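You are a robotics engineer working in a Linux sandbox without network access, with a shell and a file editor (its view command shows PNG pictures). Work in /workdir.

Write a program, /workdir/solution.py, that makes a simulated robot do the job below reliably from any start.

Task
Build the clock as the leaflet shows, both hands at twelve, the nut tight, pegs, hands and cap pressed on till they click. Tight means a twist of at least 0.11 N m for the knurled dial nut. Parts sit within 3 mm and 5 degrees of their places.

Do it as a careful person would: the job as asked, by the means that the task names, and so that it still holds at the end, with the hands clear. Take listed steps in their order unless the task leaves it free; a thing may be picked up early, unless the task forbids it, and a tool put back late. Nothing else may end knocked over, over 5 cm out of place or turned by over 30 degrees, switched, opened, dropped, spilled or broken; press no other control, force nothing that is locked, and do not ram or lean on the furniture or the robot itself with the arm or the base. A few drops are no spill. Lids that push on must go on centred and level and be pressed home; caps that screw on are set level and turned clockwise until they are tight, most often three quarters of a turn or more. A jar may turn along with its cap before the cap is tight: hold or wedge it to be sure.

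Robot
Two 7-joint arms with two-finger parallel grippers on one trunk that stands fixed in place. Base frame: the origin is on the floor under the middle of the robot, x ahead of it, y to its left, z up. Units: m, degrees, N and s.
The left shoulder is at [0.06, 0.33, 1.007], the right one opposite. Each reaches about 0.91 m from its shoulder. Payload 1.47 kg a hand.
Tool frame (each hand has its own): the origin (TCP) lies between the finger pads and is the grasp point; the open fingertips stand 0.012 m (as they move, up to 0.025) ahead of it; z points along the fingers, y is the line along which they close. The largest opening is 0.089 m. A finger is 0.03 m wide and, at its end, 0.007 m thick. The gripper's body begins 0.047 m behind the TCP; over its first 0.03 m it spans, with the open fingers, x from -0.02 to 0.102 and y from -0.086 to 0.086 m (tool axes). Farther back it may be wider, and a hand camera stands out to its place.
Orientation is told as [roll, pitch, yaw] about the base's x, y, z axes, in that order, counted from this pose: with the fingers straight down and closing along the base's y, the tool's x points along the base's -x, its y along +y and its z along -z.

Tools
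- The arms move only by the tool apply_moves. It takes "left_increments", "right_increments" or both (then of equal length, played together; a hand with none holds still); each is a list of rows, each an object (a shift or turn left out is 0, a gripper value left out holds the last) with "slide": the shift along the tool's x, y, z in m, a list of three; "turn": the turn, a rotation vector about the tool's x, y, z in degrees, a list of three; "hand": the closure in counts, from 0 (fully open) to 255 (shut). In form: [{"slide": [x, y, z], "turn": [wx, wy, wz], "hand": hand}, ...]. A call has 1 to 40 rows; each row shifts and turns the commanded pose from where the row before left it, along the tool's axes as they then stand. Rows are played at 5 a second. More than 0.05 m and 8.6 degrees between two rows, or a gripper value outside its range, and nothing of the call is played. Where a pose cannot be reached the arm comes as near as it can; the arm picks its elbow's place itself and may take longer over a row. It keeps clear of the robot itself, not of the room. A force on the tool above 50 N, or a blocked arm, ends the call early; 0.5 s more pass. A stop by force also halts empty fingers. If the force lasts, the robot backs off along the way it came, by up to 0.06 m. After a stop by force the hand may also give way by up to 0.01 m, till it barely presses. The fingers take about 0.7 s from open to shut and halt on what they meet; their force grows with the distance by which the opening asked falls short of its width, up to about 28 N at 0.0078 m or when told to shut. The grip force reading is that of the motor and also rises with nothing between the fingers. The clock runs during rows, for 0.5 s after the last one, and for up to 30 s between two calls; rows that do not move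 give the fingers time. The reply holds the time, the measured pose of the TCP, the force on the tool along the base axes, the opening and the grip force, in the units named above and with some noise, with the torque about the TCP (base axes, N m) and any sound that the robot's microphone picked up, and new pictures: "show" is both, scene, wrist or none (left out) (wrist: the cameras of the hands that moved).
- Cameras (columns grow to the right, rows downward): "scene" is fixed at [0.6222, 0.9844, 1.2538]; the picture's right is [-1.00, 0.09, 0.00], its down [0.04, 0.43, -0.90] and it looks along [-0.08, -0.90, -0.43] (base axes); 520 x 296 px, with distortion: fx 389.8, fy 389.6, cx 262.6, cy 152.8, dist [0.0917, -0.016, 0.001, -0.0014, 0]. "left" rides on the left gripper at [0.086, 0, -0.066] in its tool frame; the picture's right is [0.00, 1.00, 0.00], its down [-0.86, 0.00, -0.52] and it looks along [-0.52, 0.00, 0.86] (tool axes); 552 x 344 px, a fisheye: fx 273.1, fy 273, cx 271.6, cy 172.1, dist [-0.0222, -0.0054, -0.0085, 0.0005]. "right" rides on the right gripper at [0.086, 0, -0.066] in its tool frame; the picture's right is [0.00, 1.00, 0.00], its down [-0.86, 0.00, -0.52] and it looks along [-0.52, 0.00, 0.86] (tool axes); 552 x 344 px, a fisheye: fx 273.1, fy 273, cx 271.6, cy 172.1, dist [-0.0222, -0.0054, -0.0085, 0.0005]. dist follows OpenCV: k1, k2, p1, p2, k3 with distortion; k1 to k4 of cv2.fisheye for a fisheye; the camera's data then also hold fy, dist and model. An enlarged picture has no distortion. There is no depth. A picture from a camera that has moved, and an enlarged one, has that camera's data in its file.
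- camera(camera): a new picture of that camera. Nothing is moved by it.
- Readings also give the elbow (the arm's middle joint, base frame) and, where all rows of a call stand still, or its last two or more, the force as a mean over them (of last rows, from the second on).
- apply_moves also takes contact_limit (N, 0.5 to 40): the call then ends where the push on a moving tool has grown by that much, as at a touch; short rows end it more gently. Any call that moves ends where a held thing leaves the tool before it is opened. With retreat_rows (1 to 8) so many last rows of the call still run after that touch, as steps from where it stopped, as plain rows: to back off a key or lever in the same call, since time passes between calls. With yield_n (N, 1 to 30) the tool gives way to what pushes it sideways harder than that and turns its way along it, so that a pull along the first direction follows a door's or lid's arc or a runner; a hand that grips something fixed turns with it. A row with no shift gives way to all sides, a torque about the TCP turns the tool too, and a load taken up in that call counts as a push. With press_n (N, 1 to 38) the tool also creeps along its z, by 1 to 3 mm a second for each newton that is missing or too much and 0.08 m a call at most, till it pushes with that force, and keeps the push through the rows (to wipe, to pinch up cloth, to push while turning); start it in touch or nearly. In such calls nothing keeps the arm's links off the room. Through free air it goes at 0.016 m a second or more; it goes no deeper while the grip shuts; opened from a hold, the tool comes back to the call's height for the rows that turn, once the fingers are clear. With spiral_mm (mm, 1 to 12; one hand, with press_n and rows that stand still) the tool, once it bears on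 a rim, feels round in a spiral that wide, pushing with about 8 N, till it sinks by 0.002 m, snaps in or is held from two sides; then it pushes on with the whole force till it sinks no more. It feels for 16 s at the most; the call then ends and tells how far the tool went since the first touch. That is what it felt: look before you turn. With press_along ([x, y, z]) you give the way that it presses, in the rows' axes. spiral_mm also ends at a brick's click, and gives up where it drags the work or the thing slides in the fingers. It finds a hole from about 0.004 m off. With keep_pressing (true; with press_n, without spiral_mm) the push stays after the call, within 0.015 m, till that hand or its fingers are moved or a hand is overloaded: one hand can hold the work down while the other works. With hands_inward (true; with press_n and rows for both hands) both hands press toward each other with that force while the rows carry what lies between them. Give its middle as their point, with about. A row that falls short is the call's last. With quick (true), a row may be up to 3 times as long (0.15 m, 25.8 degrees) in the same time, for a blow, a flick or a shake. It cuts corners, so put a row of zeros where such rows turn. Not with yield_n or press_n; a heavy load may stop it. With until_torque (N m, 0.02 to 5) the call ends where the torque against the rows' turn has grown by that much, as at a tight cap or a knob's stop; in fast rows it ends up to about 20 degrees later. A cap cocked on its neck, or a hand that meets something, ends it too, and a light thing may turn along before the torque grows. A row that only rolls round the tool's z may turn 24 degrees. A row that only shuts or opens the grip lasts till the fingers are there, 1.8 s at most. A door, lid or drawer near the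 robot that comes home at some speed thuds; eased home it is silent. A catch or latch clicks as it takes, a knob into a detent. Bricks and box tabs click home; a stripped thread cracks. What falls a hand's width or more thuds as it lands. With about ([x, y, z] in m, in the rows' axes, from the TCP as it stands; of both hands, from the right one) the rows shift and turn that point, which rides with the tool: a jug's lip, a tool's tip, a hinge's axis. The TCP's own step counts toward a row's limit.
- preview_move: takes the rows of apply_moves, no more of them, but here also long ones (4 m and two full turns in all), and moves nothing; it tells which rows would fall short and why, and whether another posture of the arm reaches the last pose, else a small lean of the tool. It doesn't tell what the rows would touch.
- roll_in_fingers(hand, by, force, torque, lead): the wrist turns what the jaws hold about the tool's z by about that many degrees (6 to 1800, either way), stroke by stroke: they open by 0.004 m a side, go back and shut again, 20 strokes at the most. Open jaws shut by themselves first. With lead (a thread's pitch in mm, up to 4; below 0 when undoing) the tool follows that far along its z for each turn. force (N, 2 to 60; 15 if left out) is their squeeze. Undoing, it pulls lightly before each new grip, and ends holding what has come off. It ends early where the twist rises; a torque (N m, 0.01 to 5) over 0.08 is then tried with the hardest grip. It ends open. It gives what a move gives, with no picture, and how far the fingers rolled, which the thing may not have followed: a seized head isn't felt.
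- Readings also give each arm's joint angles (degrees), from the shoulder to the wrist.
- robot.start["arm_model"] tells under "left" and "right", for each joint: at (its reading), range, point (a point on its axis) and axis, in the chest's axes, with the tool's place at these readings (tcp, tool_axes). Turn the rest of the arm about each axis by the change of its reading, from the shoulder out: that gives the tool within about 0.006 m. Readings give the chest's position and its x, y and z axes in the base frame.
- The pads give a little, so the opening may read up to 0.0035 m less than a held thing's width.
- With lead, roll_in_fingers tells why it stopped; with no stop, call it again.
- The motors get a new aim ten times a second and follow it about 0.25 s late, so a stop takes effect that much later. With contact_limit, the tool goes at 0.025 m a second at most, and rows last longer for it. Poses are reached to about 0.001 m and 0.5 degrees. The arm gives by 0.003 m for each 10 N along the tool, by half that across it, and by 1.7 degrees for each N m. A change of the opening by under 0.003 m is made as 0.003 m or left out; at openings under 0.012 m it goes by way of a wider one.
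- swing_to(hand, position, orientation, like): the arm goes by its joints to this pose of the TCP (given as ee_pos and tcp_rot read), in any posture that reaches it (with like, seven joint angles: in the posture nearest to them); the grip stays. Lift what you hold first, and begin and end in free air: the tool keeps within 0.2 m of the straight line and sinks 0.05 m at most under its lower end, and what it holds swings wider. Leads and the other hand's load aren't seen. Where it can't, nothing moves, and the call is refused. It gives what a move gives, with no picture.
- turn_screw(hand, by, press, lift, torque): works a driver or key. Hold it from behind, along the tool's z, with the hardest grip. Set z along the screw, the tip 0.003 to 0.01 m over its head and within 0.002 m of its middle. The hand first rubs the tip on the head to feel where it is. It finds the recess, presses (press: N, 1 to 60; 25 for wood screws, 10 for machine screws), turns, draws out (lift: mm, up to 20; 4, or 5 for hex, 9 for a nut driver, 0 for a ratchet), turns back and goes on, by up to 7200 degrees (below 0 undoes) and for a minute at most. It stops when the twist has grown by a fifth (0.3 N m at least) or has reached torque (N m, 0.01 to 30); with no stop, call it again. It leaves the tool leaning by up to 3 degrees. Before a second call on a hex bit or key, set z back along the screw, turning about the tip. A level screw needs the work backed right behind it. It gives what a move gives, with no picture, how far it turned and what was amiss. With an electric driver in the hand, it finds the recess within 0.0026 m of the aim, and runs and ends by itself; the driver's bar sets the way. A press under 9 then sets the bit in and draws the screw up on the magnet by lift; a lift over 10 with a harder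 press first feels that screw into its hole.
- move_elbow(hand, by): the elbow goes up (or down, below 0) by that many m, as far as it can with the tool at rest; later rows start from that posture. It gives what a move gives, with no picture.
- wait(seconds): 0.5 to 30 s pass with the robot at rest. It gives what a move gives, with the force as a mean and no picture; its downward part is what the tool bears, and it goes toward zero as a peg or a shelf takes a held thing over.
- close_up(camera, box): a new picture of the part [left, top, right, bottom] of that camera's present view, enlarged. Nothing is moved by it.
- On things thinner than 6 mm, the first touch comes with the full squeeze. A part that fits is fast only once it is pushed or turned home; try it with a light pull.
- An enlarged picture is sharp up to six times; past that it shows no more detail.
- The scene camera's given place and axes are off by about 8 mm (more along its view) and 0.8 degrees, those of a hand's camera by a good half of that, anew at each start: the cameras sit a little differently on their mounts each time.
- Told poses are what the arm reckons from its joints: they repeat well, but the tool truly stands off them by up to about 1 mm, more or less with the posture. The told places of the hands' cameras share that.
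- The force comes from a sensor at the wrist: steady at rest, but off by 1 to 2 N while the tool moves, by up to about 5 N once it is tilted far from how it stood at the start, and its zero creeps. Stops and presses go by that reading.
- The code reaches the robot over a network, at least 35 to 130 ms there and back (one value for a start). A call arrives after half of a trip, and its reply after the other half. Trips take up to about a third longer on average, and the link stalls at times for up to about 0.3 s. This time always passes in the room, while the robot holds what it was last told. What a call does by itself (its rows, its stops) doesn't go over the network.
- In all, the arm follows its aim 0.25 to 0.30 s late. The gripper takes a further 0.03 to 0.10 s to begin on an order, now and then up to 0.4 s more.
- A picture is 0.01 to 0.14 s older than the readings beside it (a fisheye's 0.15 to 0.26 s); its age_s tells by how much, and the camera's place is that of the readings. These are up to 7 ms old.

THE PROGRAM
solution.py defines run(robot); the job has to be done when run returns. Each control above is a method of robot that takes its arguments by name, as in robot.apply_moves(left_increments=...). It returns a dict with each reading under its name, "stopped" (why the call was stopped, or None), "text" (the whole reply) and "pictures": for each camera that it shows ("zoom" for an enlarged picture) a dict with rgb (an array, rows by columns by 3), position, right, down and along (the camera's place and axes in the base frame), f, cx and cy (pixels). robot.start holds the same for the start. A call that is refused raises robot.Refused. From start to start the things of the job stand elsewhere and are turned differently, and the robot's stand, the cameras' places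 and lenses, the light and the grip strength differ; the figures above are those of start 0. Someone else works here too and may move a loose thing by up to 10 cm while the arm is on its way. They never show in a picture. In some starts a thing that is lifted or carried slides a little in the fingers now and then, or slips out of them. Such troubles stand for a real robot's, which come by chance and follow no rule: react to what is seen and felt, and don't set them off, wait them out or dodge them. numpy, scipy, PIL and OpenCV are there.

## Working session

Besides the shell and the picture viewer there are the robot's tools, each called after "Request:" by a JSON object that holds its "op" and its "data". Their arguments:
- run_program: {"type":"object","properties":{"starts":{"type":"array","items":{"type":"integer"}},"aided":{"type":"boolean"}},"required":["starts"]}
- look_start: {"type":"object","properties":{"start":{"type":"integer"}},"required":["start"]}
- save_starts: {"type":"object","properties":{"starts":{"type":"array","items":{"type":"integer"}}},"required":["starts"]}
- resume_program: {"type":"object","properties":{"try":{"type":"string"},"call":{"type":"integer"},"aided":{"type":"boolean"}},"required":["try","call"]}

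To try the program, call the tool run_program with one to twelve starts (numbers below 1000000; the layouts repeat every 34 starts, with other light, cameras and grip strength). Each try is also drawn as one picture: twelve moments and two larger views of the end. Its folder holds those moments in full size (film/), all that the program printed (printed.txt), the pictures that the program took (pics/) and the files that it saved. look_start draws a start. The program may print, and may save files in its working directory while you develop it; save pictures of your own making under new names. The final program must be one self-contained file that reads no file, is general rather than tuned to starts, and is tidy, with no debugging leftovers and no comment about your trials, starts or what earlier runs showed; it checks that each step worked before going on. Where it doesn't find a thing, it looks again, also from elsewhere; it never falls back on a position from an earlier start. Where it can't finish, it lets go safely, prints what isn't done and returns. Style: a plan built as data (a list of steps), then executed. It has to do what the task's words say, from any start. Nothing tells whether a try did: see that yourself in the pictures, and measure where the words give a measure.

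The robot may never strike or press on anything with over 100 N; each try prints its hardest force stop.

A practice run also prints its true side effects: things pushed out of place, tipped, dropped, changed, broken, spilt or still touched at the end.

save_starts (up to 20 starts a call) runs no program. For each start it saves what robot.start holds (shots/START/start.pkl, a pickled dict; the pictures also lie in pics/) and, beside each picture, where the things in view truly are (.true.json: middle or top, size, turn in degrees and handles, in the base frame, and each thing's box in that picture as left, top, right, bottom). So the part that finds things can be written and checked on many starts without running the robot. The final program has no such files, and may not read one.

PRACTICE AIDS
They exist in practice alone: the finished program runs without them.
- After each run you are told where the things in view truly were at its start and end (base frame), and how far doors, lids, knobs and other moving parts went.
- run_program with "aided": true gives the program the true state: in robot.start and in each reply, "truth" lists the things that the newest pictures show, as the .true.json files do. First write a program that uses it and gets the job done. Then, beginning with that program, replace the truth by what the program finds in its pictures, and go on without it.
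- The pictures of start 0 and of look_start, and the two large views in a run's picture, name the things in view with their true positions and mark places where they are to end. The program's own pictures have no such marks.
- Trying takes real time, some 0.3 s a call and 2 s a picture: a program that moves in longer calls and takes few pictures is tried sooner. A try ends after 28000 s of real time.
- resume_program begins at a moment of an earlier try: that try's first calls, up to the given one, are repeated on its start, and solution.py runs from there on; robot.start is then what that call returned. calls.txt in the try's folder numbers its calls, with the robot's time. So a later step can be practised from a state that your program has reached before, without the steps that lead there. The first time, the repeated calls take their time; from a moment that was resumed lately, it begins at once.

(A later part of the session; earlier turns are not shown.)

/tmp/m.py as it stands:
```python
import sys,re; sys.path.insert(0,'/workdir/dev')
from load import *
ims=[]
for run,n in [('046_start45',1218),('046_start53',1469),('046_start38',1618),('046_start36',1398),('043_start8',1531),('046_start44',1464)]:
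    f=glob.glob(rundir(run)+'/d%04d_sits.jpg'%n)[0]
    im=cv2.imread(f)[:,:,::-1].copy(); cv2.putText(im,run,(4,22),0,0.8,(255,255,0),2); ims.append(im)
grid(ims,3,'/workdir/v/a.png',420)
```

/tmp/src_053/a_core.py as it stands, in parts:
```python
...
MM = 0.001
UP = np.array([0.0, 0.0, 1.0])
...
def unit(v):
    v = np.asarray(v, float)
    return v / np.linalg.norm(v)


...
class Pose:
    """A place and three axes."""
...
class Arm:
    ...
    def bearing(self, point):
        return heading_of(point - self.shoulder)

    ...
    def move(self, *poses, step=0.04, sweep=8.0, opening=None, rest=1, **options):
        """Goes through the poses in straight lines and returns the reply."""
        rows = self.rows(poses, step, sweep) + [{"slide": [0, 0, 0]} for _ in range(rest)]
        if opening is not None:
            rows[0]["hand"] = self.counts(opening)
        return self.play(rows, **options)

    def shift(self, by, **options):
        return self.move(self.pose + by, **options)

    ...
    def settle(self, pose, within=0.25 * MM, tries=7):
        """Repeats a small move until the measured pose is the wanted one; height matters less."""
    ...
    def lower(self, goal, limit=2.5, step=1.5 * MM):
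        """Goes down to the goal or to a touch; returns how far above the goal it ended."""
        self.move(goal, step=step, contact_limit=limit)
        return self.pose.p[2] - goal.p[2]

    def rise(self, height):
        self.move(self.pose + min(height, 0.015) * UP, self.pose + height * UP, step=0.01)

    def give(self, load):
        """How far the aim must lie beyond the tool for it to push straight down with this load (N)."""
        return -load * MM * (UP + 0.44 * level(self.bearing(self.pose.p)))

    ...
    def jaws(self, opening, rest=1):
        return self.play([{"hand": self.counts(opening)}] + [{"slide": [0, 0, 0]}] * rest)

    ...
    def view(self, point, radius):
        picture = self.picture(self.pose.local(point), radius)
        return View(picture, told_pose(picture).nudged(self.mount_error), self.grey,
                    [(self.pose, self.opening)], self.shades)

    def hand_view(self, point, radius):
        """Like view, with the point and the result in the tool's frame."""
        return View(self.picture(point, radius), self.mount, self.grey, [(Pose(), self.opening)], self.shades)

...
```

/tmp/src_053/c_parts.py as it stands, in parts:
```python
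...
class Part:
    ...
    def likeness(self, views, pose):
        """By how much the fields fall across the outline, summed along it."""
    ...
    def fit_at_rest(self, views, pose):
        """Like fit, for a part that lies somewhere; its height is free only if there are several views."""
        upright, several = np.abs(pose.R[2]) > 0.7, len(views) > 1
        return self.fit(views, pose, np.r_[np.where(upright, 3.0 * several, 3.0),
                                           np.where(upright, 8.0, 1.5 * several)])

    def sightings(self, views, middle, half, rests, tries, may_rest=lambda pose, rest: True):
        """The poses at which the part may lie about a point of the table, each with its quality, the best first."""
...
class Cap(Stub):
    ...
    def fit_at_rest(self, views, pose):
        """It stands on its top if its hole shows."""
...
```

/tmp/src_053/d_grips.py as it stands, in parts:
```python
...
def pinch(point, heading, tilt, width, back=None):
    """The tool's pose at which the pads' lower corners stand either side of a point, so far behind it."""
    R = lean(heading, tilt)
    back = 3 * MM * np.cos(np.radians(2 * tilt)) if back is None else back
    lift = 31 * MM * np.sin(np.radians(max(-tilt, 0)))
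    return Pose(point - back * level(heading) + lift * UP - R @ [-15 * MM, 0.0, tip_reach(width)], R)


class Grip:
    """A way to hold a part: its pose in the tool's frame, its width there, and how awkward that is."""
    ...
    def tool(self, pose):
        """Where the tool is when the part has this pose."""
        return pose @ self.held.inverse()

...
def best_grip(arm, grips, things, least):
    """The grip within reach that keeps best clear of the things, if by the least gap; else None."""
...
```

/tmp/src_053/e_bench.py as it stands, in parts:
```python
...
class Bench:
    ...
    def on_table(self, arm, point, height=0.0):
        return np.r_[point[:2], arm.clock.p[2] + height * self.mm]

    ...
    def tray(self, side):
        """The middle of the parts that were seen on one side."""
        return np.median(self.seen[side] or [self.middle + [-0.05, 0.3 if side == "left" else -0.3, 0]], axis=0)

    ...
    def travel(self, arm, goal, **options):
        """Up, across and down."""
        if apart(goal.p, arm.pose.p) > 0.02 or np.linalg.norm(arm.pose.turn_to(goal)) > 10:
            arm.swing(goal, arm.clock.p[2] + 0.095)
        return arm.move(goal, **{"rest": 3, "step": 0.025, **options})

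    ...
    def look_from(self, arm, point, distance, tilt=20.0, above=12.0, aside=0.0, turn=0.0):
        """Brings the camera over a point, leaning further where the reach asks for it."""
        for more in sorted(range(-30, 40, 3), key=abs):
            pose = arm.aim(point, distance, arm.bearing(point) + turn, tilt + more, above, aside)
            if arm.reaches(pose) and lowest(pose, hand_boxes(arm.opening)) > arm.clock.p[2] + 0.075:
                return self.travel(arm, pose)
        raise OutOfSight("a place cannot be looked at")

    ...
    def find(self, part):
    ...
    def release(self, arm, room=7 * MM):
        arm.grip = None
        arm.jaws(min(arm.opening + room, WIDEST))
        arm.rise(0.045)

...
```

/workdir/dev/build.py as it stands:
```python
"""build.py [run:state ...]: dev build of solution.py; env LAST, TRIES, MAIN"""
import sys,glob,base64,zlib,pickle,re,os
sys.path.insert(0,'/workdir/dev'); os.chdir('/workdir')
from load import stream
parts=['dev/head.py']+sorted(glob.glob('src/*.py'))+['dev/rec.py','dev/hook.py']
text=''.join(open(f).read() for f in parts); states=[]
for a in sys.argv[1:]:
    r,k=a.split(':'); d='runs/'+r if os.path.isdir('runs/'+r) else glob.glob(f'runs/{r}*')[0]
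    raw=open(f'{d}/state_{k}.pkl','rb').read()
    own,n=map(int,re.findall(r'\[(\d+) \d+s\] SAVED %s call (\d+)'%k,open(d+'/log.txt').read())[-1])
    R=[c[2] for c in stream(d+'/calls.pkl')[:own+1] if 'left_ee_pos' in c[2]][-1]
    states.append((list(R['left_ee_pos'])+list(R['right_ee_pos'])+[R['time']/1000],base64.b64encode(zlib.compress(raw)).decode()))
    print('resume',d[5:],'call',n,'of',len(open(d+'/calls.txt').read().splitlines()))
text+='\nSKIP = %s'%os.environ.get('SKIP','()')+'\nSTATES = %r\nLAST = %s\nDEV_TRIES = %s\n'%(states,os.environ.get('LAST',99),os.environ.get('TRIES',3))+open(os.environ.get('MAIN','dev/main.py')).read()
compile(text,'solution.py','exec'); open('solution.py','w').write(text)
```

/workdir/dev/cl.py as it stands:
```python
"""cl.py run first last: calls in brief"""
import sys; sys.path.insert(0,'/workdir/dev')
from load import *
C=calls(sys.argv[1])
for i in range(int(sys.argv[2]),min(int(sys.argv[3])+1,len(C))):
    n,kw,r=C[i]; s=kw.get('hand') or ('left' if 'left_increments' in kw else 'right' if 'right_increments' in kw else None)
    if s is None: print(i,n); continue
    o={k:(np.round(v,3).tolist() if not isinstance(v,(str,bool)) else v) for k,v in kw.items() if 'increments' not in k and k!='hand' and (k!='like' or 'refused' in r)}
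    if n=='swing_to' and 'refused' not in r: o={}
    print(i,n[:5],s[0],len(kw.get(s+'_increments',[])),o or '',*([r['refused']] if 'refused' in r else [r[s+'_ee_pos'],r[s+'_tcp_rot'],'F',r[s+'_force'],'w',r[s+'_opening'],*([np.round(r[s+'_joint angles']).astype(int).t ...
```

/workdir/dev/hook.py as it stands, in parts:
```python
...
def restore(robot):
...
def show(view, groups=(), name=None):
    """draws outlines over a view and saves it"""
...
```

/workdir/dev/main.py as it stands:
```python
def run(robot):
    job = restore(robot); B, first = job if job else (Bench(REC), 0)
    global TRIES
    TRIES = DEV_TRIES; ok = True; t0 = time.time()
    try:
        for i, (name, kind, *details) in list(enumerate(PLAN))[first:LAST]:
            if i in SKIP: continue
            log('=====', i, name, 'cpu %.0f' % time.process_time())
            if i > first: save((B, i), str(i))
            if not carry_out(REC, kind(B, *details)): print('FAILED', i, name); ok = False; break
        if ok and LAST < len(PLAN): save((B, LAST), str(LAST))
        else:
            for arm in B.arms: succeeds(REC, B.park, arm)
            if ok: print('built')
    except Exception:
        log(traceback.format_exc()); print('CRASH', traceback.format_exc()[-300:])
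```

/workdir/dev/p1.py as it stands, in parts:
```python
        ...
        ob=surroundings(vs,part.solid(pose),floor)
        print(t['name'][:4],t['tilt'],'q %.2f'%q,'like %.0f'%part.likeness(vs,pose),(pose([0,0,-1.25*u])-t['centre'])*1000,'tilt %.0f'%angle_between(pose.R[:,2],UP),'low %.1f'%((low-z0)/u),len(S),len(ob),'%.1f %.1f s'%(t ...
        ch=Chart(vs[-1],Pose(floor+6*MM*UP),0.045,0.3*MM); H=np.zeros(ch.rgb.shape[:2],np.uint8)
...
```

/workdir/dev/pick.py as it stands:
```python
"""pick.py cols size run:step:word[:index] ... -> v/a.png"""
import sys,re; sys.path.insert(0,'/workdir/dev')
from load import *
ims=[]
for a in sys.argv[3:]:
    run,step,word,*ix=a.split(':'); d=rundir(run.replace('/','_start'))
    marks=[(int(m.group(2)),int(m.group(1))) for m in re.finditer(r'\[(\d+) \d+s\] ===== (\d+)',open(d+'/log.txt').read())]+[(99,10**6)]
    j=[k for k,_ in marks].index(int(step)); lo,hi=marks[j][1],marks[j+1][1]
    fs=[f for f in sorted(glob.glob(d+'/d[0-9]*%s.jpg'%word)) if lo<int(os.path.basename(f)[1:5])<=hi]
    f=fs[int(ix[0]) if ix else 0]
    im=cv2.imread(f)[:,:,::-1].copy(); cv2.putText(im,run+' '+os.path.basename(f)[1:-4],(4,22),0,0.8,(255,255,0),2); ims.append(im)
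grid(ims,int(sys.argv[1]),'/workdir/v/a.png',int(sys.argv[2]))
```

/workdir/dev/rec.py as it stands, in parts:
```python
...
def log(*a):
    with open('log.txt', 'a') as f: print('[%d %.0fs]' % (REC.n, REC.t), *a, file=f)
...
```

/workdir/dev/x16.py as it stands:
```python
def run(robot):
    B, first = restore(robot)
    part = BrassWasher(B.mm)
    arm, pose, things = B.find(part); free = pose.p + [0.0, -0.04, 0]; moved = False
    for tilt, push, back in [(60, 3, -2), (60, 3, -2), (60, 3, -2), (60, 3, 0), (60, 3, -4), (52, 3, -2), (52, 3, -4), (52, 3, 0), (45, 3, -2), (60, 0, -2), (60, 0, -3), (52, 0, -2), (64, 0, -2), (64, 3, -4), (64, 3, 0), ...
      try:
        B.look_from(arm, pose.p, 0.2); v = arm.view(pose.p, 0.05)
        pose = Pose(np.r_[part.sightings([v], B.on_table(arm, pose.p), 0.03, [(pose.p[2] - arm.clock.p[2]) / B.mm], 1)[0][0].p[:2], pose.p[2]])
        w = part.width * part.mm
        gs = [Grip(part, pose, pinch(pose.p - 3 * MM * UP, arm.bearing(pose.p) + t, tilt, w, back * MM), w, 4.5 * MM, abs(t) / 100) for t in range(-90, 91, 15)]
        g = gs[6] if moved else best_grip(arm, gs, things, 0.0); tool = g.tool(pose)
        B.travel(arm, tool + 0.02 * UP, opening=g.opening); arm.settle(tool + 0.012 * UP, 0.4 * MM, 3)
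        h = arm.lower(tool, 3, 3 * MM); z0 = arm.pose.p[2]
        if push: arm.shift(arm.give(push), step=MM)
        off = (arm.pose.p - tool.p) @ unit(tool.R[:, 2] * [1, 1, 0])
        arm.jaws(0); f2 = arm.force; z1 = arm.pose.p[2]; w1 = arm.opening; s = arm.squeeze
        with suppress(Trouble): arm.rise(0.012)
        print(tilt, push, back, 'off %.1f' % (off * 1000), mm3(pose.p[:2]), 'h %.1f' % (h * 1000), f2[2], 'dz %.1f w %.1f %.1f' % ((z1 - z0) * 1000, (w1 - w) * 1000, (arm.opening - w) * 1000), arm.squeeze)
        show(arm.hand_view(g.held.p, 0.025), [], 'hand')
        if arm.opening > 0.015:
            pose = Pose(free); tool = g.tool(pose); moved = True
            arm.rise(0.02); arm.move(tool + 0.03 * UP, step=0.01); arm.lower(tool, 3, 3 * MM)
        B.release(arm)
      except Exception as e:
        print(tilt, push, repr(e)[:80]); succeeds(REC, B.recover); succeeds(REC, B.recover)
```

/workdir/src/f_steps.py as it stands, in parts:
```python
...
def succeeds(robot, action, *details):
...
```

View /workdir/v/a.png

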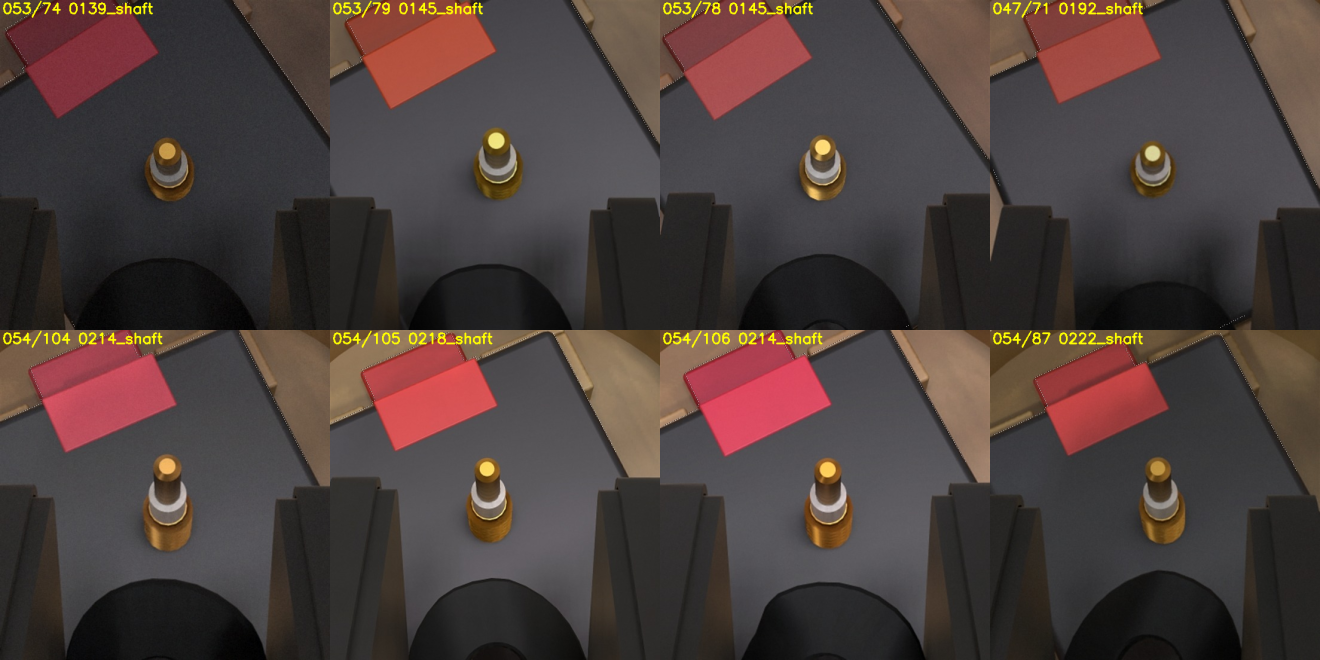

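```bash
cd /workdir; cat > dev/st.sh <<'EOF'
#!/bin/bash
# st.sh run/start step : that step's log
awk -v a="===== $2 " 'index($0,"=====")>0{p=0} index($0,a){p=1} p' /workdir/runs/${1/\//_start}/log.txt | grep -v "  spot\|SAVED\|clock left\|clock right\|REFUSED" | sed 's/ [0-9]*s\]/]/' | cut -c1-${W:-110}
EOF
chmod +x dev/st.sh; dev/st.sh 054/107 18 | grep -v "feel" | sed -n 6,26p; dev/st.sh 054/107 18 | grep feel | head -4; echo; dev/st.sh 054/104 18 | sed -n 6,24p; echo; dev/st.sh 054/105 18 | grep -v "inspect\|sits" | sed -n 5,26p; dev/st.sh 054/86 18 | grep inspect | head -3;  dev/st.sh 054/103 4 | grep inspect | head -2;  dev/st.sh 054/107 4 | grep inspect | head -2
```

```text
[1809] TROUBLE DROPPED
[1827] inspect brass washer ([574.7, 371.6, 749.6], [0.5, 0.5, -0.0]) tilt 1 1.0 35.8
[1831] close [0.3, 0.1, 0.0] 1.0 w 20.8 cost 0.60 ([-14.9, 0.0, 22.7], [119.6, 76.2, 58.6])
[1836] picked [0.2, 0.7, 2.0] w 20.8 [0.4 0.  4.9] 27.8
[1837] weight [ 0.6 -0.2  1.9]
[1845] TROUBLE stopped (left hand): the held thing left the tool; the commanded pose is now the measured one
[1854] sits ([0.1, -0.1, 0.0], [0.0, 0.0, -0.0]) 0.02 -1.9
[1897] inspect brass washer ([554.9, -228.3, 754.1], [0.1, 0.1, -0.2]) tilt 0 0.56 4.8
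[1909] inspect brass washer ([626.0, -85.7, 772.1], [-0.1, -0.4, 0.2]) tilt 0 0.75 4.1
[1953] inspect brass washer ([741.1, -438.8, 755.1], [-0.0, -0.1, 1.4]) tilt 0 0.98 43.5
[1980] inspect brass washer ([552.4, -327.1, 754.6], [0.4, -0.1, 1.2]) tilt 0 0.56 5.9
[1991] inspect brass washer ([554.9, -228.5, 754.1], [-0.1, -0.2, -0.7]) tilt 0 0.56 5.0
[2002] inspect brass washer ([542.7, -284.8, 758.5], [-0.2, -0.0, 1.7]) tilt 0 0.22 13.6
[2013] inspect brass washer ([662.7, -280.5, 753.9], [-0.1, 0.0, 1.0]) tilt 0 0.57 5.4
[2024] inspect brass washer ([733.3, -237.7, 752.9], [0.5, -0.7, -0.9]) tilt 1 0.74 12.9
[2027] close [0.4, -0.1, 0.0] 0.99 w 20.8 cost 0.00 ([-14.9, 0.0, 22.7], [158.8, 12.4, 76.3])
[2031] picked [-0.2, 0.2, 0.5] w 16.4 [ 0.   0.1 -0.7] 27.8
[2032] weight [-0.3  0.1  0.2]
[2037] shaft [-0.1, -0.6, 0.0] 0.36
[2042] in hand [-0.6, -2.5, -0.7] [-0.  -0.1  0. ] 0.25
[2125] TROUBLE the brass washer does not go into place
[2049] feel [0.0, 0.0, 0.0] [0.8, 0.0, 10.0] through 2.6
[2052] feel [0.7, 0.4, 0.0] [0.2, -0.4, 10.1] through 2.6
[2057] feel [0.0, 0.8, 0.0] [-0.2, -0.2, 10.1] through 2.6
[2060] feel [-0.7, 0.4, 0.0] [0.0, 0.3, 9.9] through 2.6

[304] TROUBLE DROPPED
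[322] inspect brass washer ([469.5, 508.8, 749.4], [-0.2, 0.0, -0.5]) tilt 0 0.97 33.9
[325] close [-0.3, -0.4, 0.0] 1.0 w 21.7 cost 0.75 ([-14.9, 0.0, 22.7], [87.2, 102.2, 42.8])
[329] picked [0.7, -1.0, 2.7] w 0.0 [-0.5 -1.2  2.4] 22.1
[329] TROUBLE the brass washer is not in the fingers
[342] sits ([0.0, 0.0, 0.0], [0.0, 0.0, 0.0]) 0.0 -1.2
[355] inspect brass washer ([466.2, 515.5, 749.6], [-0.2, -0.3, 1.2]) tilt 0 0.96 32.0
[358] close [-0.5, -0.3, 0.0] 1.0 w 21.7 cost 0.75 ([-14.9, 0.0, 22.7], [87.9, 101.4, 42.8])
[362] picked [0.7, -1.0, 2.4] w 0.0 [-0.1 -0.6  2. ] 22.5
[362] TROUBLE the brass washer is not in the fingers
[375] sits ([0.0, 0.0, 0.0], [0.0, 0.0, 0.0]) 0.0 -0.9
[388] inspect brass washer ([465.6, 515.6, 749.9], [-0.1, 0.0, -0.4]) tilt 0 0.96 32.5
[391] close [-0.3, -0.1, 0.0] 1.0 w 21.7 cost 0.60 ([-14.9, 0.0, 22.7], [100.9, 92.5, 49.4])
[396] picked [0.5, -0.6, 1.0] w 21.6 [ 0.2 -0.8  1.9] 27.9
[397] TROUBLE stopped in row 3 (left hand): the force on the tool passed its limit at 50 N (the readings are f
[409] sits ([0.0, 0.0, 0.0], [0.0, 0.0, 0.0]) 0.0 -0.9
[414] TROUBLE stopped (left hand): the held thing left the tool; the commanded pose is now the measured one
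[423] sits ([0.0, 0.0, 0.0], [0.0, 0.0, 0.0]) 0.0 -1.5
[461] inspect brass washer ([613.4, 186.9, 772.8], [0.5, 1.4, 0.1]) tilt 1 0.92 14.4

[331] TROUBLE DROPPED
[351] close [-0.1, 0.6, 0.0] 1.0 w 20.2 cost 0.30 ([-14.9, 0.0, 22.7], [-143.7, 42.1, -70.8])
[354] TROUBLE stopped in row 2 (left hand): the held thing left the tool; the commanded pose is now the measur
[382] close [-0.3, 0.4, 0.0] 1.0 w 20.2 cost 0.45 ([-14.9, 0.0, 22.7], [-133.4, 58.0, -66.1])
[385] picked [-0.2, 1.1, 1.4] w 0.0 [-0.1  1.4  2.8] 21.7
[385] TROUBLE the brass washer is not in the fingers
[413] close [-0.1, 0.6, 0.0] 1.0 w 20.2 cost 0.30 ([-14.9, 0.0, 22.7], [-144.2, 42.1, -70.1])
[418] TROUBLE stopped in row 2 (left hand): the held thing left the tool; the commanded pose is now the measur
[446] close [0.1, 0.1, 0.0] 1.0 w 20.2 cost 0.40 ([-15.3, 0.0, 22.8], [-166.7, 4.6, -65.4])
[451] picked [0.7, 0.1, 1.4] w 0.0 [ 0.7 -0.2  2.5] 21.7
[451] TROUBLE the brass washer is not in the fingers
[479] close [-0.3, 0.4, 0.0] 1.0 w 20.2 cost 0.45 ([-14.9, 0.0, 22.7], [-132.4, 61.3, -65.5])
[484] picked [0.3, 0.9, 1.6] w 0.0 [0.5 0.6 3. ] 21.6
[484] TROUBLE the brass washer is not in the fingers
[512] close [0.1, -0.3, 0.0] 1.0 w 20.2 cost 0.55 ([-15.3, 0.0, 22.8], [-160.8, 22.4, -62.6])
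[517] picked [0.2, -0.3, 0.9] w 19.6 [ 0.2 -0.3  1.2] 28.2
[518] weight [ 0.3 -0.3  0.2]
[523] shaft [-0.2, 0.2, 0.0] 0.79
[524] in hand [0.0, -0.1, -0.1] [-0.   0.2  0. ] 0.99
[530] feel [0.0, 0.0, 0.0] [0.6, 0.3, 0.1] through 2.5
[754] inspect brass washer ([510.7, 419.4, 764.6], [-0.2, 0.0, -0.2]) tilt 0 1.0 34.6
[782] inspect brass washer ([516.4, 408.4, 761.0], [1.6, -0.1, 0.6]) tilt 2 0.33 13.0
[806] inspect brass washer ([516.1, 409.6, 755.5], [0.4, 0.2, 1.8]) tilt 0 0.38 11.1
[184] inspect rubber washer ([477.1, 321.5, 748.7], [-1.1, 0.1, 0.5]) tilt 1 0.66 14.7
[224] inspect rubber washer ([481.9, 308.3, 747.4], [0.1, 0.3, -0.2]) tilt 0 0.44 26.3
[294] inspect rubber washer ([568.8, 273.1, 758.1], [1.0, -0.1, -0.5]) tilt 1 0.89 14.4
[323] inspect rubber washer ([566.9, 283.0, 753.2], [-1.9, 0.7, 3.9]) tilt 2 0.41 19.8
```

```bash
cd /workdir; python dev/pick.py 4 330 054/107:18:hand:0 054/107:18:hand:1 054/104:18:inspect:1 054/102:18:inspect:1 054/102:20:inspect:1 054/104:20:inspect:3 054/106:20:inspect:1 054/106:20:inspect:4 054/86:22:inspect:1 054/86:22:inspect:-1 054/87:22:inspect:-1 054/87:22:sits:-1
```

```text
(no output)
```

View /workdir/v/a.png

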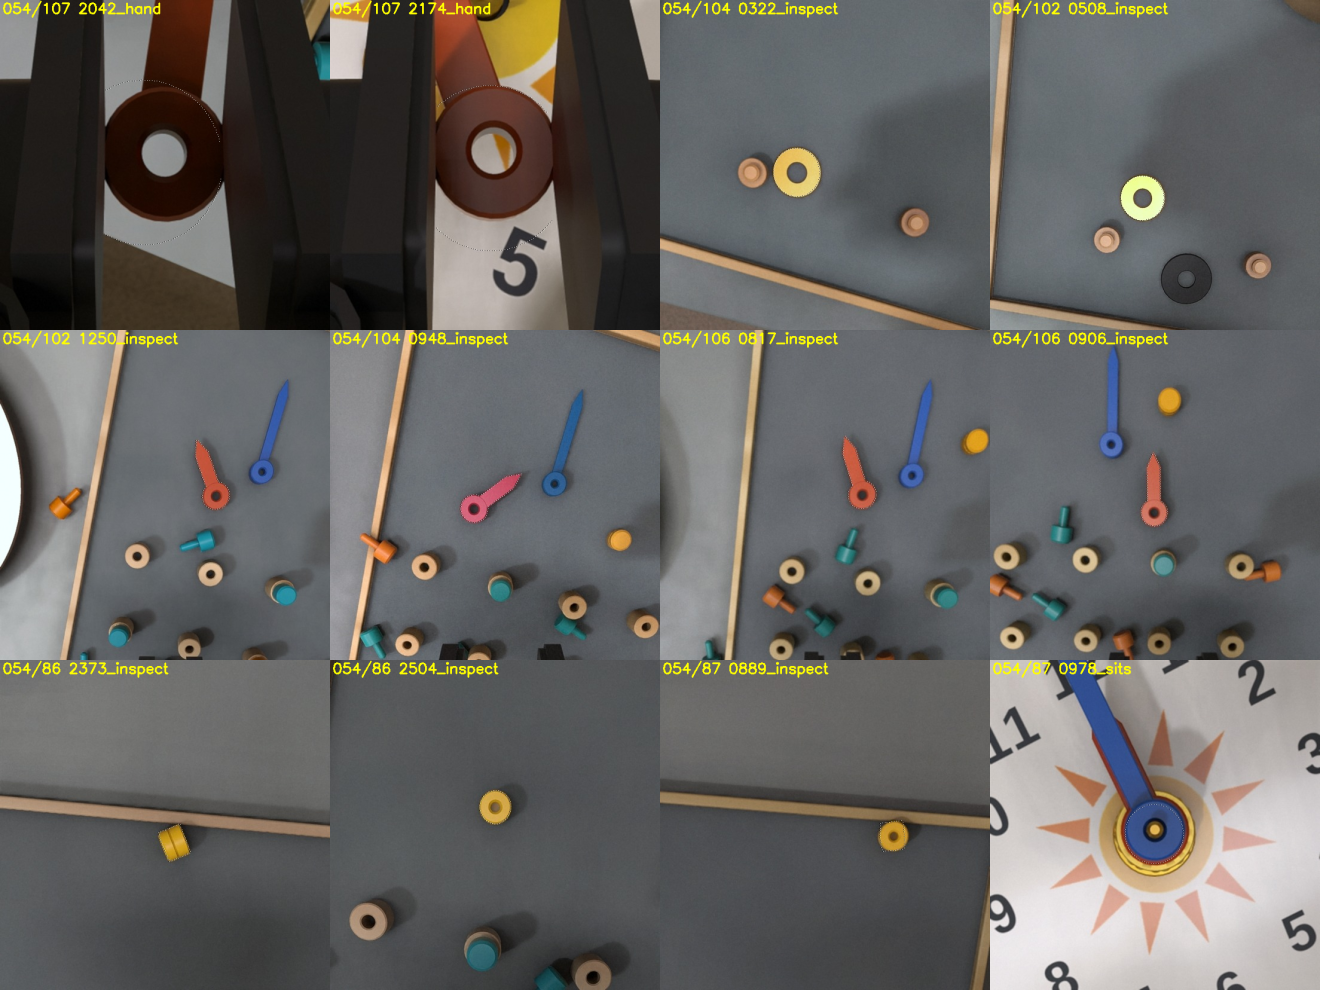

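```bash
cd /workdir; cat runs/050_start72/printed.txt | cut -c1-100; python dev/cl.py 054_start104 395 398 | cut -c1-200; dev/st.sh 054/87 22 | grep -v feel | sed -n 7,34p; dev/st.sh 054/86 22 | grep "inspect\|hole\|relocate\|TROUB" | head -40 | cut -c1-90 | sed 's/inspect cap (.*)//' | tr '\n' ' '
```

```text
60 3 AttributeError("'NoneType' object has no attribute 'tool'")
60 3 AttributeError("'NoneType' object has no attribute 'tool'")
60 3 AttributeError("'NoneType' object has no attribute 'tool'")
60 3 AttributeError("'NoneType' object has no attribute 'tool'")
60 3 -4 off 0.1 [607.1, 333.0] h 3.0 4.1 dz 1.0 w -21.0 -21.0 21.9
52 3 AttributeError("'NoneType' object has no attribute 'tool'")
52 3 -4 off 0.4 [602.3, 334.5] h 3.0 5.3 dz 0.6 w -21.0 -21.0 21.2
52 3 AttributeError("'NoneType' object has no attribute 'tool'")
45 3 -2 off 0.4 [602.4, 334.2] h 3.2 4.0 dz -0.1 w -0.3 -0.3 27.9
60 0 -2 off -0.4 [607.1, 293.2] h 3.4 -1.2 dz 0.1 w 0.2 0.2 28.4
60 0 -3 off -0.3 [608.4, 293.5] h 3.1 -0.2 dz 0.3 w -0.3 -0.3 27.6
52 0 -2 off 0.8 [607.5, 293.3] h 3.1 -0.1 dz 0.3 w -0.3 -0.3 27.7
64 0 -2 off -0.5 [607.0, 293.6] h 2.9 -1.0 dz 0.2 w 0.2 0.2 28.2
64 3 -4 off -0.7 [608.5, 293.4] h 2.9 3.2 dz -0.2 w -0.3 -0.3 27.3
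64 3 0 off -0.3 [607.8, 293.6] h 3.2 3.8 dz -0.1 w -0.3 -0.3 27.4
35 3 -2 off -1.1 [608.2, 293.6] h 3.2 3.7 dz -0.1 w -0.3 -0.3 28.0
395 apply l 7 {'contact_limit': 3} [0.4649, 0.5061, 0.7764] [0.2, 52.5, -94.3] F [-1.0, -1.3, 1.8] w 0.0312 
396 apply l 2  [0.4651, 0.5062, 0.7767] [0.2, 52.0, -94.4] F [0.2, -0.8, 1.9] w 0.0216 
397 apply l 6  [0.4645, 0.5063, 0.7769] [0.0, 52.0, -94.5] F [-0.7, -0.8, -0.2] w 0.0216 stopped in row 3 (left hand): the force on the too
398 apply l 2  [0.4647, 0.5063, 0.7769] [0.0, 52.0, -94.5] F [-0.6, -0.4, -0.4] w 0.0216 
[859] inspect cap ([827.0, -193.3, 747.5], [1.4, -0.7, 1.5]) tilt 2 0.93 29.2
[862]   cap hole 0.01
[862] close [-0.4, 0.0, 0.0] 0.93 w 12.1 cost 0.00 ([-14.5, 0.0, 26.7], [171.9, 13.5, 48.0])
[867] picked [0.6, 0.0, 0.3] w 12.1 [0.2 0.5 0.1] 27.7
[868] weight [ 0.  -0.2  0.5]
[872] TROUBLE DROPPED
[889]   cap hole -0.00
[889]   cap hole -0.00
[889]   cap hole -0.00
[889] inspect cap ([849.7, -232.3, 752.7], [79.8, -62.0, 79.8]) tilt 90 0.55 27.5
[889] relocate  gap 0.5
[895]   cap hole 0.00
[895] close [-1.2, -0.3, 0.0] 0.26 w 9.1 cost 1.28 ([-13.0, -4.5, 22.9], [-84.9, 35.2, 35.3])
[895] TROUBLE the cap has moved
[904] sits ([-0.4, -0.6, 8.6], [0.0, -0.0, -0.2]) 0.85 -11.8
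[912] fingertips tilt 10 height -2.8
[913] press 0:-0 2:0.7 [-0.6, 0.2, -0.7] False
[915] TROUBLE the cap has not clicked
[925] sits ([-0.5, 0.5, 12.1], [-0.0, -0.0, -0.2]) 0.77 -13.6
[931] fingertips tilt 10 height -3.0
[931] press 0:-0 [0.0, 0.0, 0.0] False
[933] TROUBLE the cap has not clicked
[943] sits ([-0.5, 0.4, 12.2], [-0.0, -0.0, -0.0]) 0.79 -13.6
[947] fingertips tilt 10 height -2.5
[948] press 0:-0 2:0.9 [-0.9, 0.4, -0.9] False
[950] TROUBLE the cap has not clicked
[960] sits ([-0.4, 0.4, 12.1], [-0.0, -0.0, -0.2]) 0.76 -13.7
[966] fingertips tilt 10 height -3.1
[2321]   cap hole 0.00 [2321]   cap hole -0.01 [2321]   cap hole -0.11 [2321]   cap hole -0.17 [2332]   cap hole 0.00 [2332]   cap hole -0.12 [2332]   cap hole -0.07 [2332]  tilt 2 0.95 32.7 [2335]   cap hole 0.03 [2343] TROUBLE DROPPED [2362]   cap hole -0.13 [2362]   cap hole -0.03 [2373]   cap hole -0.10 [2373]   cap hole 0.10 [2373]   cap hole -0.06 [2373]  tilt 89 0.83 33.7 [2373] relocate  gap 0.7 [2379]   cap hole 0.15 [2402]   cap hole 0.02 [2402]   cap hole -0.09 [2402]   cap hole -0.07 [2402]  tilt 90 0.93 34.3 [2402] relocate tips gap 2.0 [2408]   cap hole 0.45 [2433]   cap hole 0.49 [2433]   cap hole -0.00 [2433]   cap hole -0.00 [2433]  tilt 178 0.95 28.2 [2433] relocate tips gap 2.8 [2439]   cap hole 0.10 [2466]   cap hole 0.57 [2466]   cap hole -0.02 [2466]   cap hole -0.05 [2466]  tilt 179 0.98 30.0 [2466] relocate tips gap 23.6 [2472]   cap hole 0.10 [2504]   cap hole 0.56 [2504]   cap hole -0.04 [2504]   cap hole -0.04 [2504]  tilt 179 0.93 31.0 
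```

```bash
cd /workdir; cat runs/048_start71/printed.txt runs/049_start72/printed.txt | cut -c1-90; cat > dev/x18.py <<'EOF'
def run(robot):
    B, first = restore(robot)
    part = KIND(B.mm)
    arm, pose, things = B.find(part); free = B.on_table(arm, B.tray('left') + [0.04, -0.05, 0]); free[2] = pose.p[2]; moved = False
    for tilt, push, back, sq in CASES:
      try:
        B.look_from(arm, pose.p, 0.2); v = arm.view(pose.p, 0.05)
        s = part.sightings([v], B.on_table(arm, pose.p), 0.03, [(pose.p[2] - arm.clock.p[2]) / B.mm], 1)
        if not s or s[0][1] < 0.6: arm, pose, things = B.find(part); moved = False
        else: pose = Pose(np.r_[s[0][0].p[:2], pose.p[2]])
        w = part.width * part.mm
        gs = [Grip(part, pose, pinch(pose.p - 3 * MM * UP, arm.bearing(pose.p) + t, tilt, w, back * MM), w, 6 * MM, abs(t) / 100) for t in range(-90, 91, 15)]
        g = gs[6] if moved else best_grip(arm, gs, things, -0.002); tool = g.tool(pose)
        B.travel(arm, tool + 0.02 * UP, opening=g.opening); arm.settle(tool + 0.012 * UP, 0.4 * MM, 3)
        h = arm.lower(tool, 3, 3 * MM); z0 = arm.pose.p[2]; f0 = arm.force[2]
        if push: arm.shift(arm.give(push), step=MM)
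        off = (arm.pose.p - tool.p) @ unit(np.cross(tool.R[:, 1], -UP))
        with suppress(Trouble): arm.jaws(sq * w, rest=4)
        f2 = arm.force; z1 = arm.pose.p[2]; w1 = arm.opening; s = arm.squeeze
        with suppress(Trouble): arm.rise(0.03); arm.shift(0.04 * tool.R[:, 1], rest=3)
        v = arm.hand_view(g.held.p, 0.025); show(v, [], 'hand')
        lk = part.likeness([v], g.held + 3 * MM * (tool.R.T @ -UP))
        print(tilt, push, back, sq, 'off %.1f' % (off * 1000), 'h %.1f' % (h * 1000), f0, f2[2], 'dz %.1f w %.1f %.1f' % ((z1 - z0) * 1000, (w1 - w) * 1000, (arm.opening - w) * 1000), s, arm.squeeze, 'like %.0f' % lk)
        v = arm.view(pose.p, 0.03); left = part.fit_at_rest([v], pose)[1] > 0.5 if part.soft else arm.opening < 0.015
        if not left and (lk > 3 or not part.soft):
            pose = Pose(free); tool = g.tool(pose); moved = True
            arm.move(tool + 0.03 * UP, step=0.01); arm.lower(tool, 3, 3 * MM)
        B.release(arm)
      except Exception as e:
        print(tilt, push, repr(e)[:80]); succeeds(REC, B.recover); succeeds(REC, B.recover)
EOF
(echo "KIND=RubberWasher; CASES=[(52,0,-1.8,.8),(52,0,-1.8,.8),(52,0,-1.8,.915),(52,3,-1.8,.8),(52,0,0,.8),(42,0,-1,.8),(42,0,-1,.85),(30,0,0,.8),(30,3,0,.8),(15,0,2,.8),(15,3,2,.8),(0,0,15,.8),(0,3,15,.8),(0,0,15,.915),(60,0,-1.8,.8),(60,0,-1.8,.7)]"; cat dev/x18.py) > /tmp/m.py; MAIN=/tmp/m.py python dev/build.py 054_start102:4d
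```

```text
35 4 Trouble('stopped in row 4 (left hand): the held thing left the tool; the commanded po
45 4 Trouble('stopped in row 3 (left hand): the held thing left the tool; the commanded po
20 4 h 3.1 [ 0.3  1.3 -0.2] [1.3 1.  4. ] [-0.3  0.9  8.5] dz 2.7 w 6.8 6.8
0 4 h 3.2 [ 0.3  0.9 -0.3] [-0.3  0.4  5.6] [-1.1  2.2  8.3] dz 2.0 w 11.6 11.6
35 8 Trouble('stopped in row 4 (left hand): the held thing left the tool; the commanded po
52 4 h 3.3 [0.1 1.  0.6] [0.6 0.3 5.5] [1.2 2.  4.4] dz -0.1 w 19.9 19.9
35 0 Trouble('stopped in row 2 (left hand): the held thing left the tool; the commanded po
0 0 Trouble('stopped in row 1 (left hand): the force on the tool passed its limit at 50 N 
0 0 0.3 [607.0, 333.4] h 3.0 2.5 dz 0.8 w 0.2 -0.3 0.7 0.0
0 3 AttributeError("'NoneType' object has no attribute 'tool'")
35 0 0.3 [606.2, 332.7] h 3.1 -0.3 dz 0.1 w -0.3 -0.3 0.4 0.1
35 3 0.3 [606.7, 332.8] h 3.0 3.7 dz -0.1 w -1.0 -1.0 0.2 0.0
52 0 0.3 [610.4, 334.2] h 2.9 -0.1 dz 0.1 w -0.5 -0.5 0.1 0.1
52 3 0.3 [615.1, 335.0] h 2.9 4.3 dz 0.1 w -0.5 -0.5 0.2 0.1
  trouble: stopped in row 3 (left hand): the held thing left the tool; the commanded pose 
0 3 1.5 [619.1, 335.5] h 3.1 7.0 dz 1.4 w -2.6 -0.5 3.1 0.1
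35 3 1.5 [619.1, 335.0] h 2.9 4.9 dz 0.6 w -1.0 -1.4 0.8 0.0
52 3 1.5 [617.1, 334.9] h 2.8 3.9 dz 0.1 w -0.3 -0.3 28.0 27.1
15 3 0.3 [616.7, 335.0] h 2.9 5.7 dz 0.3 w -0.5 -0.5 5.1 0.1
60 3 0.3 [616.9, 334.3] h 2.8 3.6 dz -0.1 w 0.2 0.2 7.9 7.7
60 3 30 [617.8, 334.7] h 2.7 3.7 dz 0.3 w 0.2 0.2 27.7 28.2
52 3 30 [617.1, 334.8] h 3.1 4.0 dz -0.1 w 0.2 0.2 27.9 27.7
resume 054_start102 call 190 of 2647
```

Request:
{"op": "resume_program", "data": {"try": "054_start102", "call": 190}}

```text
start 102: the program ran to its end; ended at 577 s after 291 calls; force stops 0; side effects: none; picture: runs/055_start102/film.png
truly, at the start (base frame, m): clock case middle [0.693, 0.034, 0.76], turned -89.0 degrees; clock movement middle [0.548, 0.281, 0.776], turned -90.0 degrees; printed clock dial middle [0.684, 0.358, 0.785], turned -90.0 degrees; rubber washer middle [0.537, 0.366, 0.759], turned -90.0 degrees; brass washer middle [0.537, 0.438, 0.759], turned -90.0 degrees; teal hour peg middle [0.505, -0.272, 0.75], turned -152.0 degrees; teal hour peg middle [0.547, -0.298, 0.76], turned -145.0 degrees; orange hour peg middle [0.627, -0.226, 0.762], turned -87.0 degrees; teal hour peg middle [0.622, -0.131, 0.762], turned -87.0 degrees; teal hour peg middle [0.588, -0.113, 0.756], turned -77.0 degrees; orange hour peg middle [0.693, -0.076, 0.75], turned -32.0 degrees; teal hour peg middle [0.603, -0.165, 0.756], turned -175.0 degrees; teal hour peg middle [0.63, -0.273, 0.762], turned -87.0 degrees; orange hour peg middle [0.645, -0.324, 0.756], turned -108.0 degrees; teal hour peg middle [0.692, -0.162, 0.756], turned 34.0 degrees; teal hour peg middle [0.68, -0.223, 0.762], turned -87.0 degrees
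truly, at the end (base frame, m): clock case middle [0.693, 0.034, 0.76], turned -89.0 degrees; clock movement middle [0.681, 0.034, 0.777], turned -89.0 degrees; printed clock dial middle [0.692, 0.367, 0.785], turned -91.0 degrees; rubber washer middle [0.584, 0.249, 0.751], turned 118.0 degrees; brass washer middle [0.546, 0.45, 0.759], turned -91.0 degrees; teal hour peg middle [0.505, -0.272, 0.75], turned -152.0 degrees; teal hour peg middle [0.547, -0.298, 0.76], turned -145.0 degrees; orange hour peg middle [0.627, -0.226, 0.762], turned -87.0 degrees; teal hour peg middle [0.622, -0.131, 0.762], turned -87.0 degrees; teal hour peg middle [0.588, -0.113, 0.756], turned -77.0 degrees; orange hour peg middle [0.693, -0.076, 0.75], turned -32.0 degrees; teal hour peg middle [0.603, -0.165, 0.756], turned -175.0 degrees; teal hour peg middle [0.63, -0.273, 0.762], turned -87.0 degrees; orange hour peg middle [0.645, -0.324, 0.756], turned -108.0 degrees; teal hour peg middle [0.692, -0.162, 0.756], turned 34.0 degrees; teal hour peg middle [0.68, -0.223, 0.762], turned -87.0 degrees
52 0 -1.8 0.8 off 0.7 h 3.1 0.4 3.4 dz 1.6 w -6.2 -3.5 1.5 0.1 like -1
52 0 -1.8 0.8 off -0.5 h 3.0 0.6 4.3 dz 2.4 w -2.4 -4.5 4.5 0.0 like 8
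52 0 -1.8 0.915 off 0.0 h 3.0 1.1 3.6 dz 0.5 w -1.1 -2.1 2.8 0.0 like 1
52 3 -1.8 0.8 off -1.7 h 2.9 0.6 6.0 dz 0.1 w -1.1 -5.2 8.4 0.1 like 9
52 0 0 0.8 off 0.0 h 2.9 0.5 5.2 dz 3.0 w -3.1 -5.2 4.9 0.0 like 7
42 0 -1 0.8 off -0.3 h 3.2 0.5 5.3 dz 2.9 w -2.4 -5.2 4.8 0.1 like 8
42 0 -1 0.85 off -0.1 h 3.4 0.5 3.6 dz 1.8 w -2.1 -4.1 3.8 0.1 like 7
30 0 0 0.8 off 0.1 h 3.0 0.3 0.4 dz 0.2 w -0.1 -0.1 13.9 14.1 like 25
30 3 0 0.8 off -0.4 h 7.8 0.7 5.8 dz 0.1 w -3.8 -4.5 1.9 0.0 like -2
15 0 2 0.8 off 0.0 h 7.6 0.2 0.9 dz 0.3 w -4.1 -4.5 0.5 0.0 like -2
15 3 2 0.8 off -0.2 h 7.8 0.6 4.5 dz 0.5 w -3.8 -4.1 1.2 0.1 like 0
0 0 15 0.8 off 0.3 h 7.8 0.4 1.1 dz 0.4 w -4.1 -4.1 0.4 0.1 like -2
0 3 15 0.8 off 0.1 h 7.9 0.8 5.2 dz 0.1 w -5.2 -5.2 1.0 0.1 like -0
0 0 15 0.915 off 0.3 h 7.6 0.8 1.6 dz 0.3 w -2.1 -2.1 0.5 0.1 like -3
60 0 -1.8 0.8 off -0.4 h 7.7 1.0 0.8 dz 0.0 w -5.2 -5.2 0.0 0.1 like -0
60 0 -1.8 0.7 off 0.3 h 7.5 1.7 1.3 dz 0.3 w -6.9 -6.9 0.8 0.1 like -1
```

```bash
cd /workdir && python dev/final.py && wc -l solution.py src/* && ls runs | tail -5 && df -h /workdir | tail -1
```

```text
unused in layers 838 {'pose'}
unused in layers 911 {'pose'}
unused in guesses 936 {'half', 'view'}
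unused in layers 1101 {'pose'}
unused in stances 1805 {'arm', 'pose'}
unused in look_in_hand 1987 {'arm'}
never read []
undefined set()
solution.py 2338 lines
  2337 solution.py
   606 src/a_core.py
   159 src/b_calib.py
   385 src/c_parts.py
   142 src/d_grips.py
   494 src/e_bench.py
   601 src/f_steps.py
  4724 total
054_start106
054_start107
054_start86
054_start87
055_start102
/dev/vda        252G   10G   72G  13% /
```

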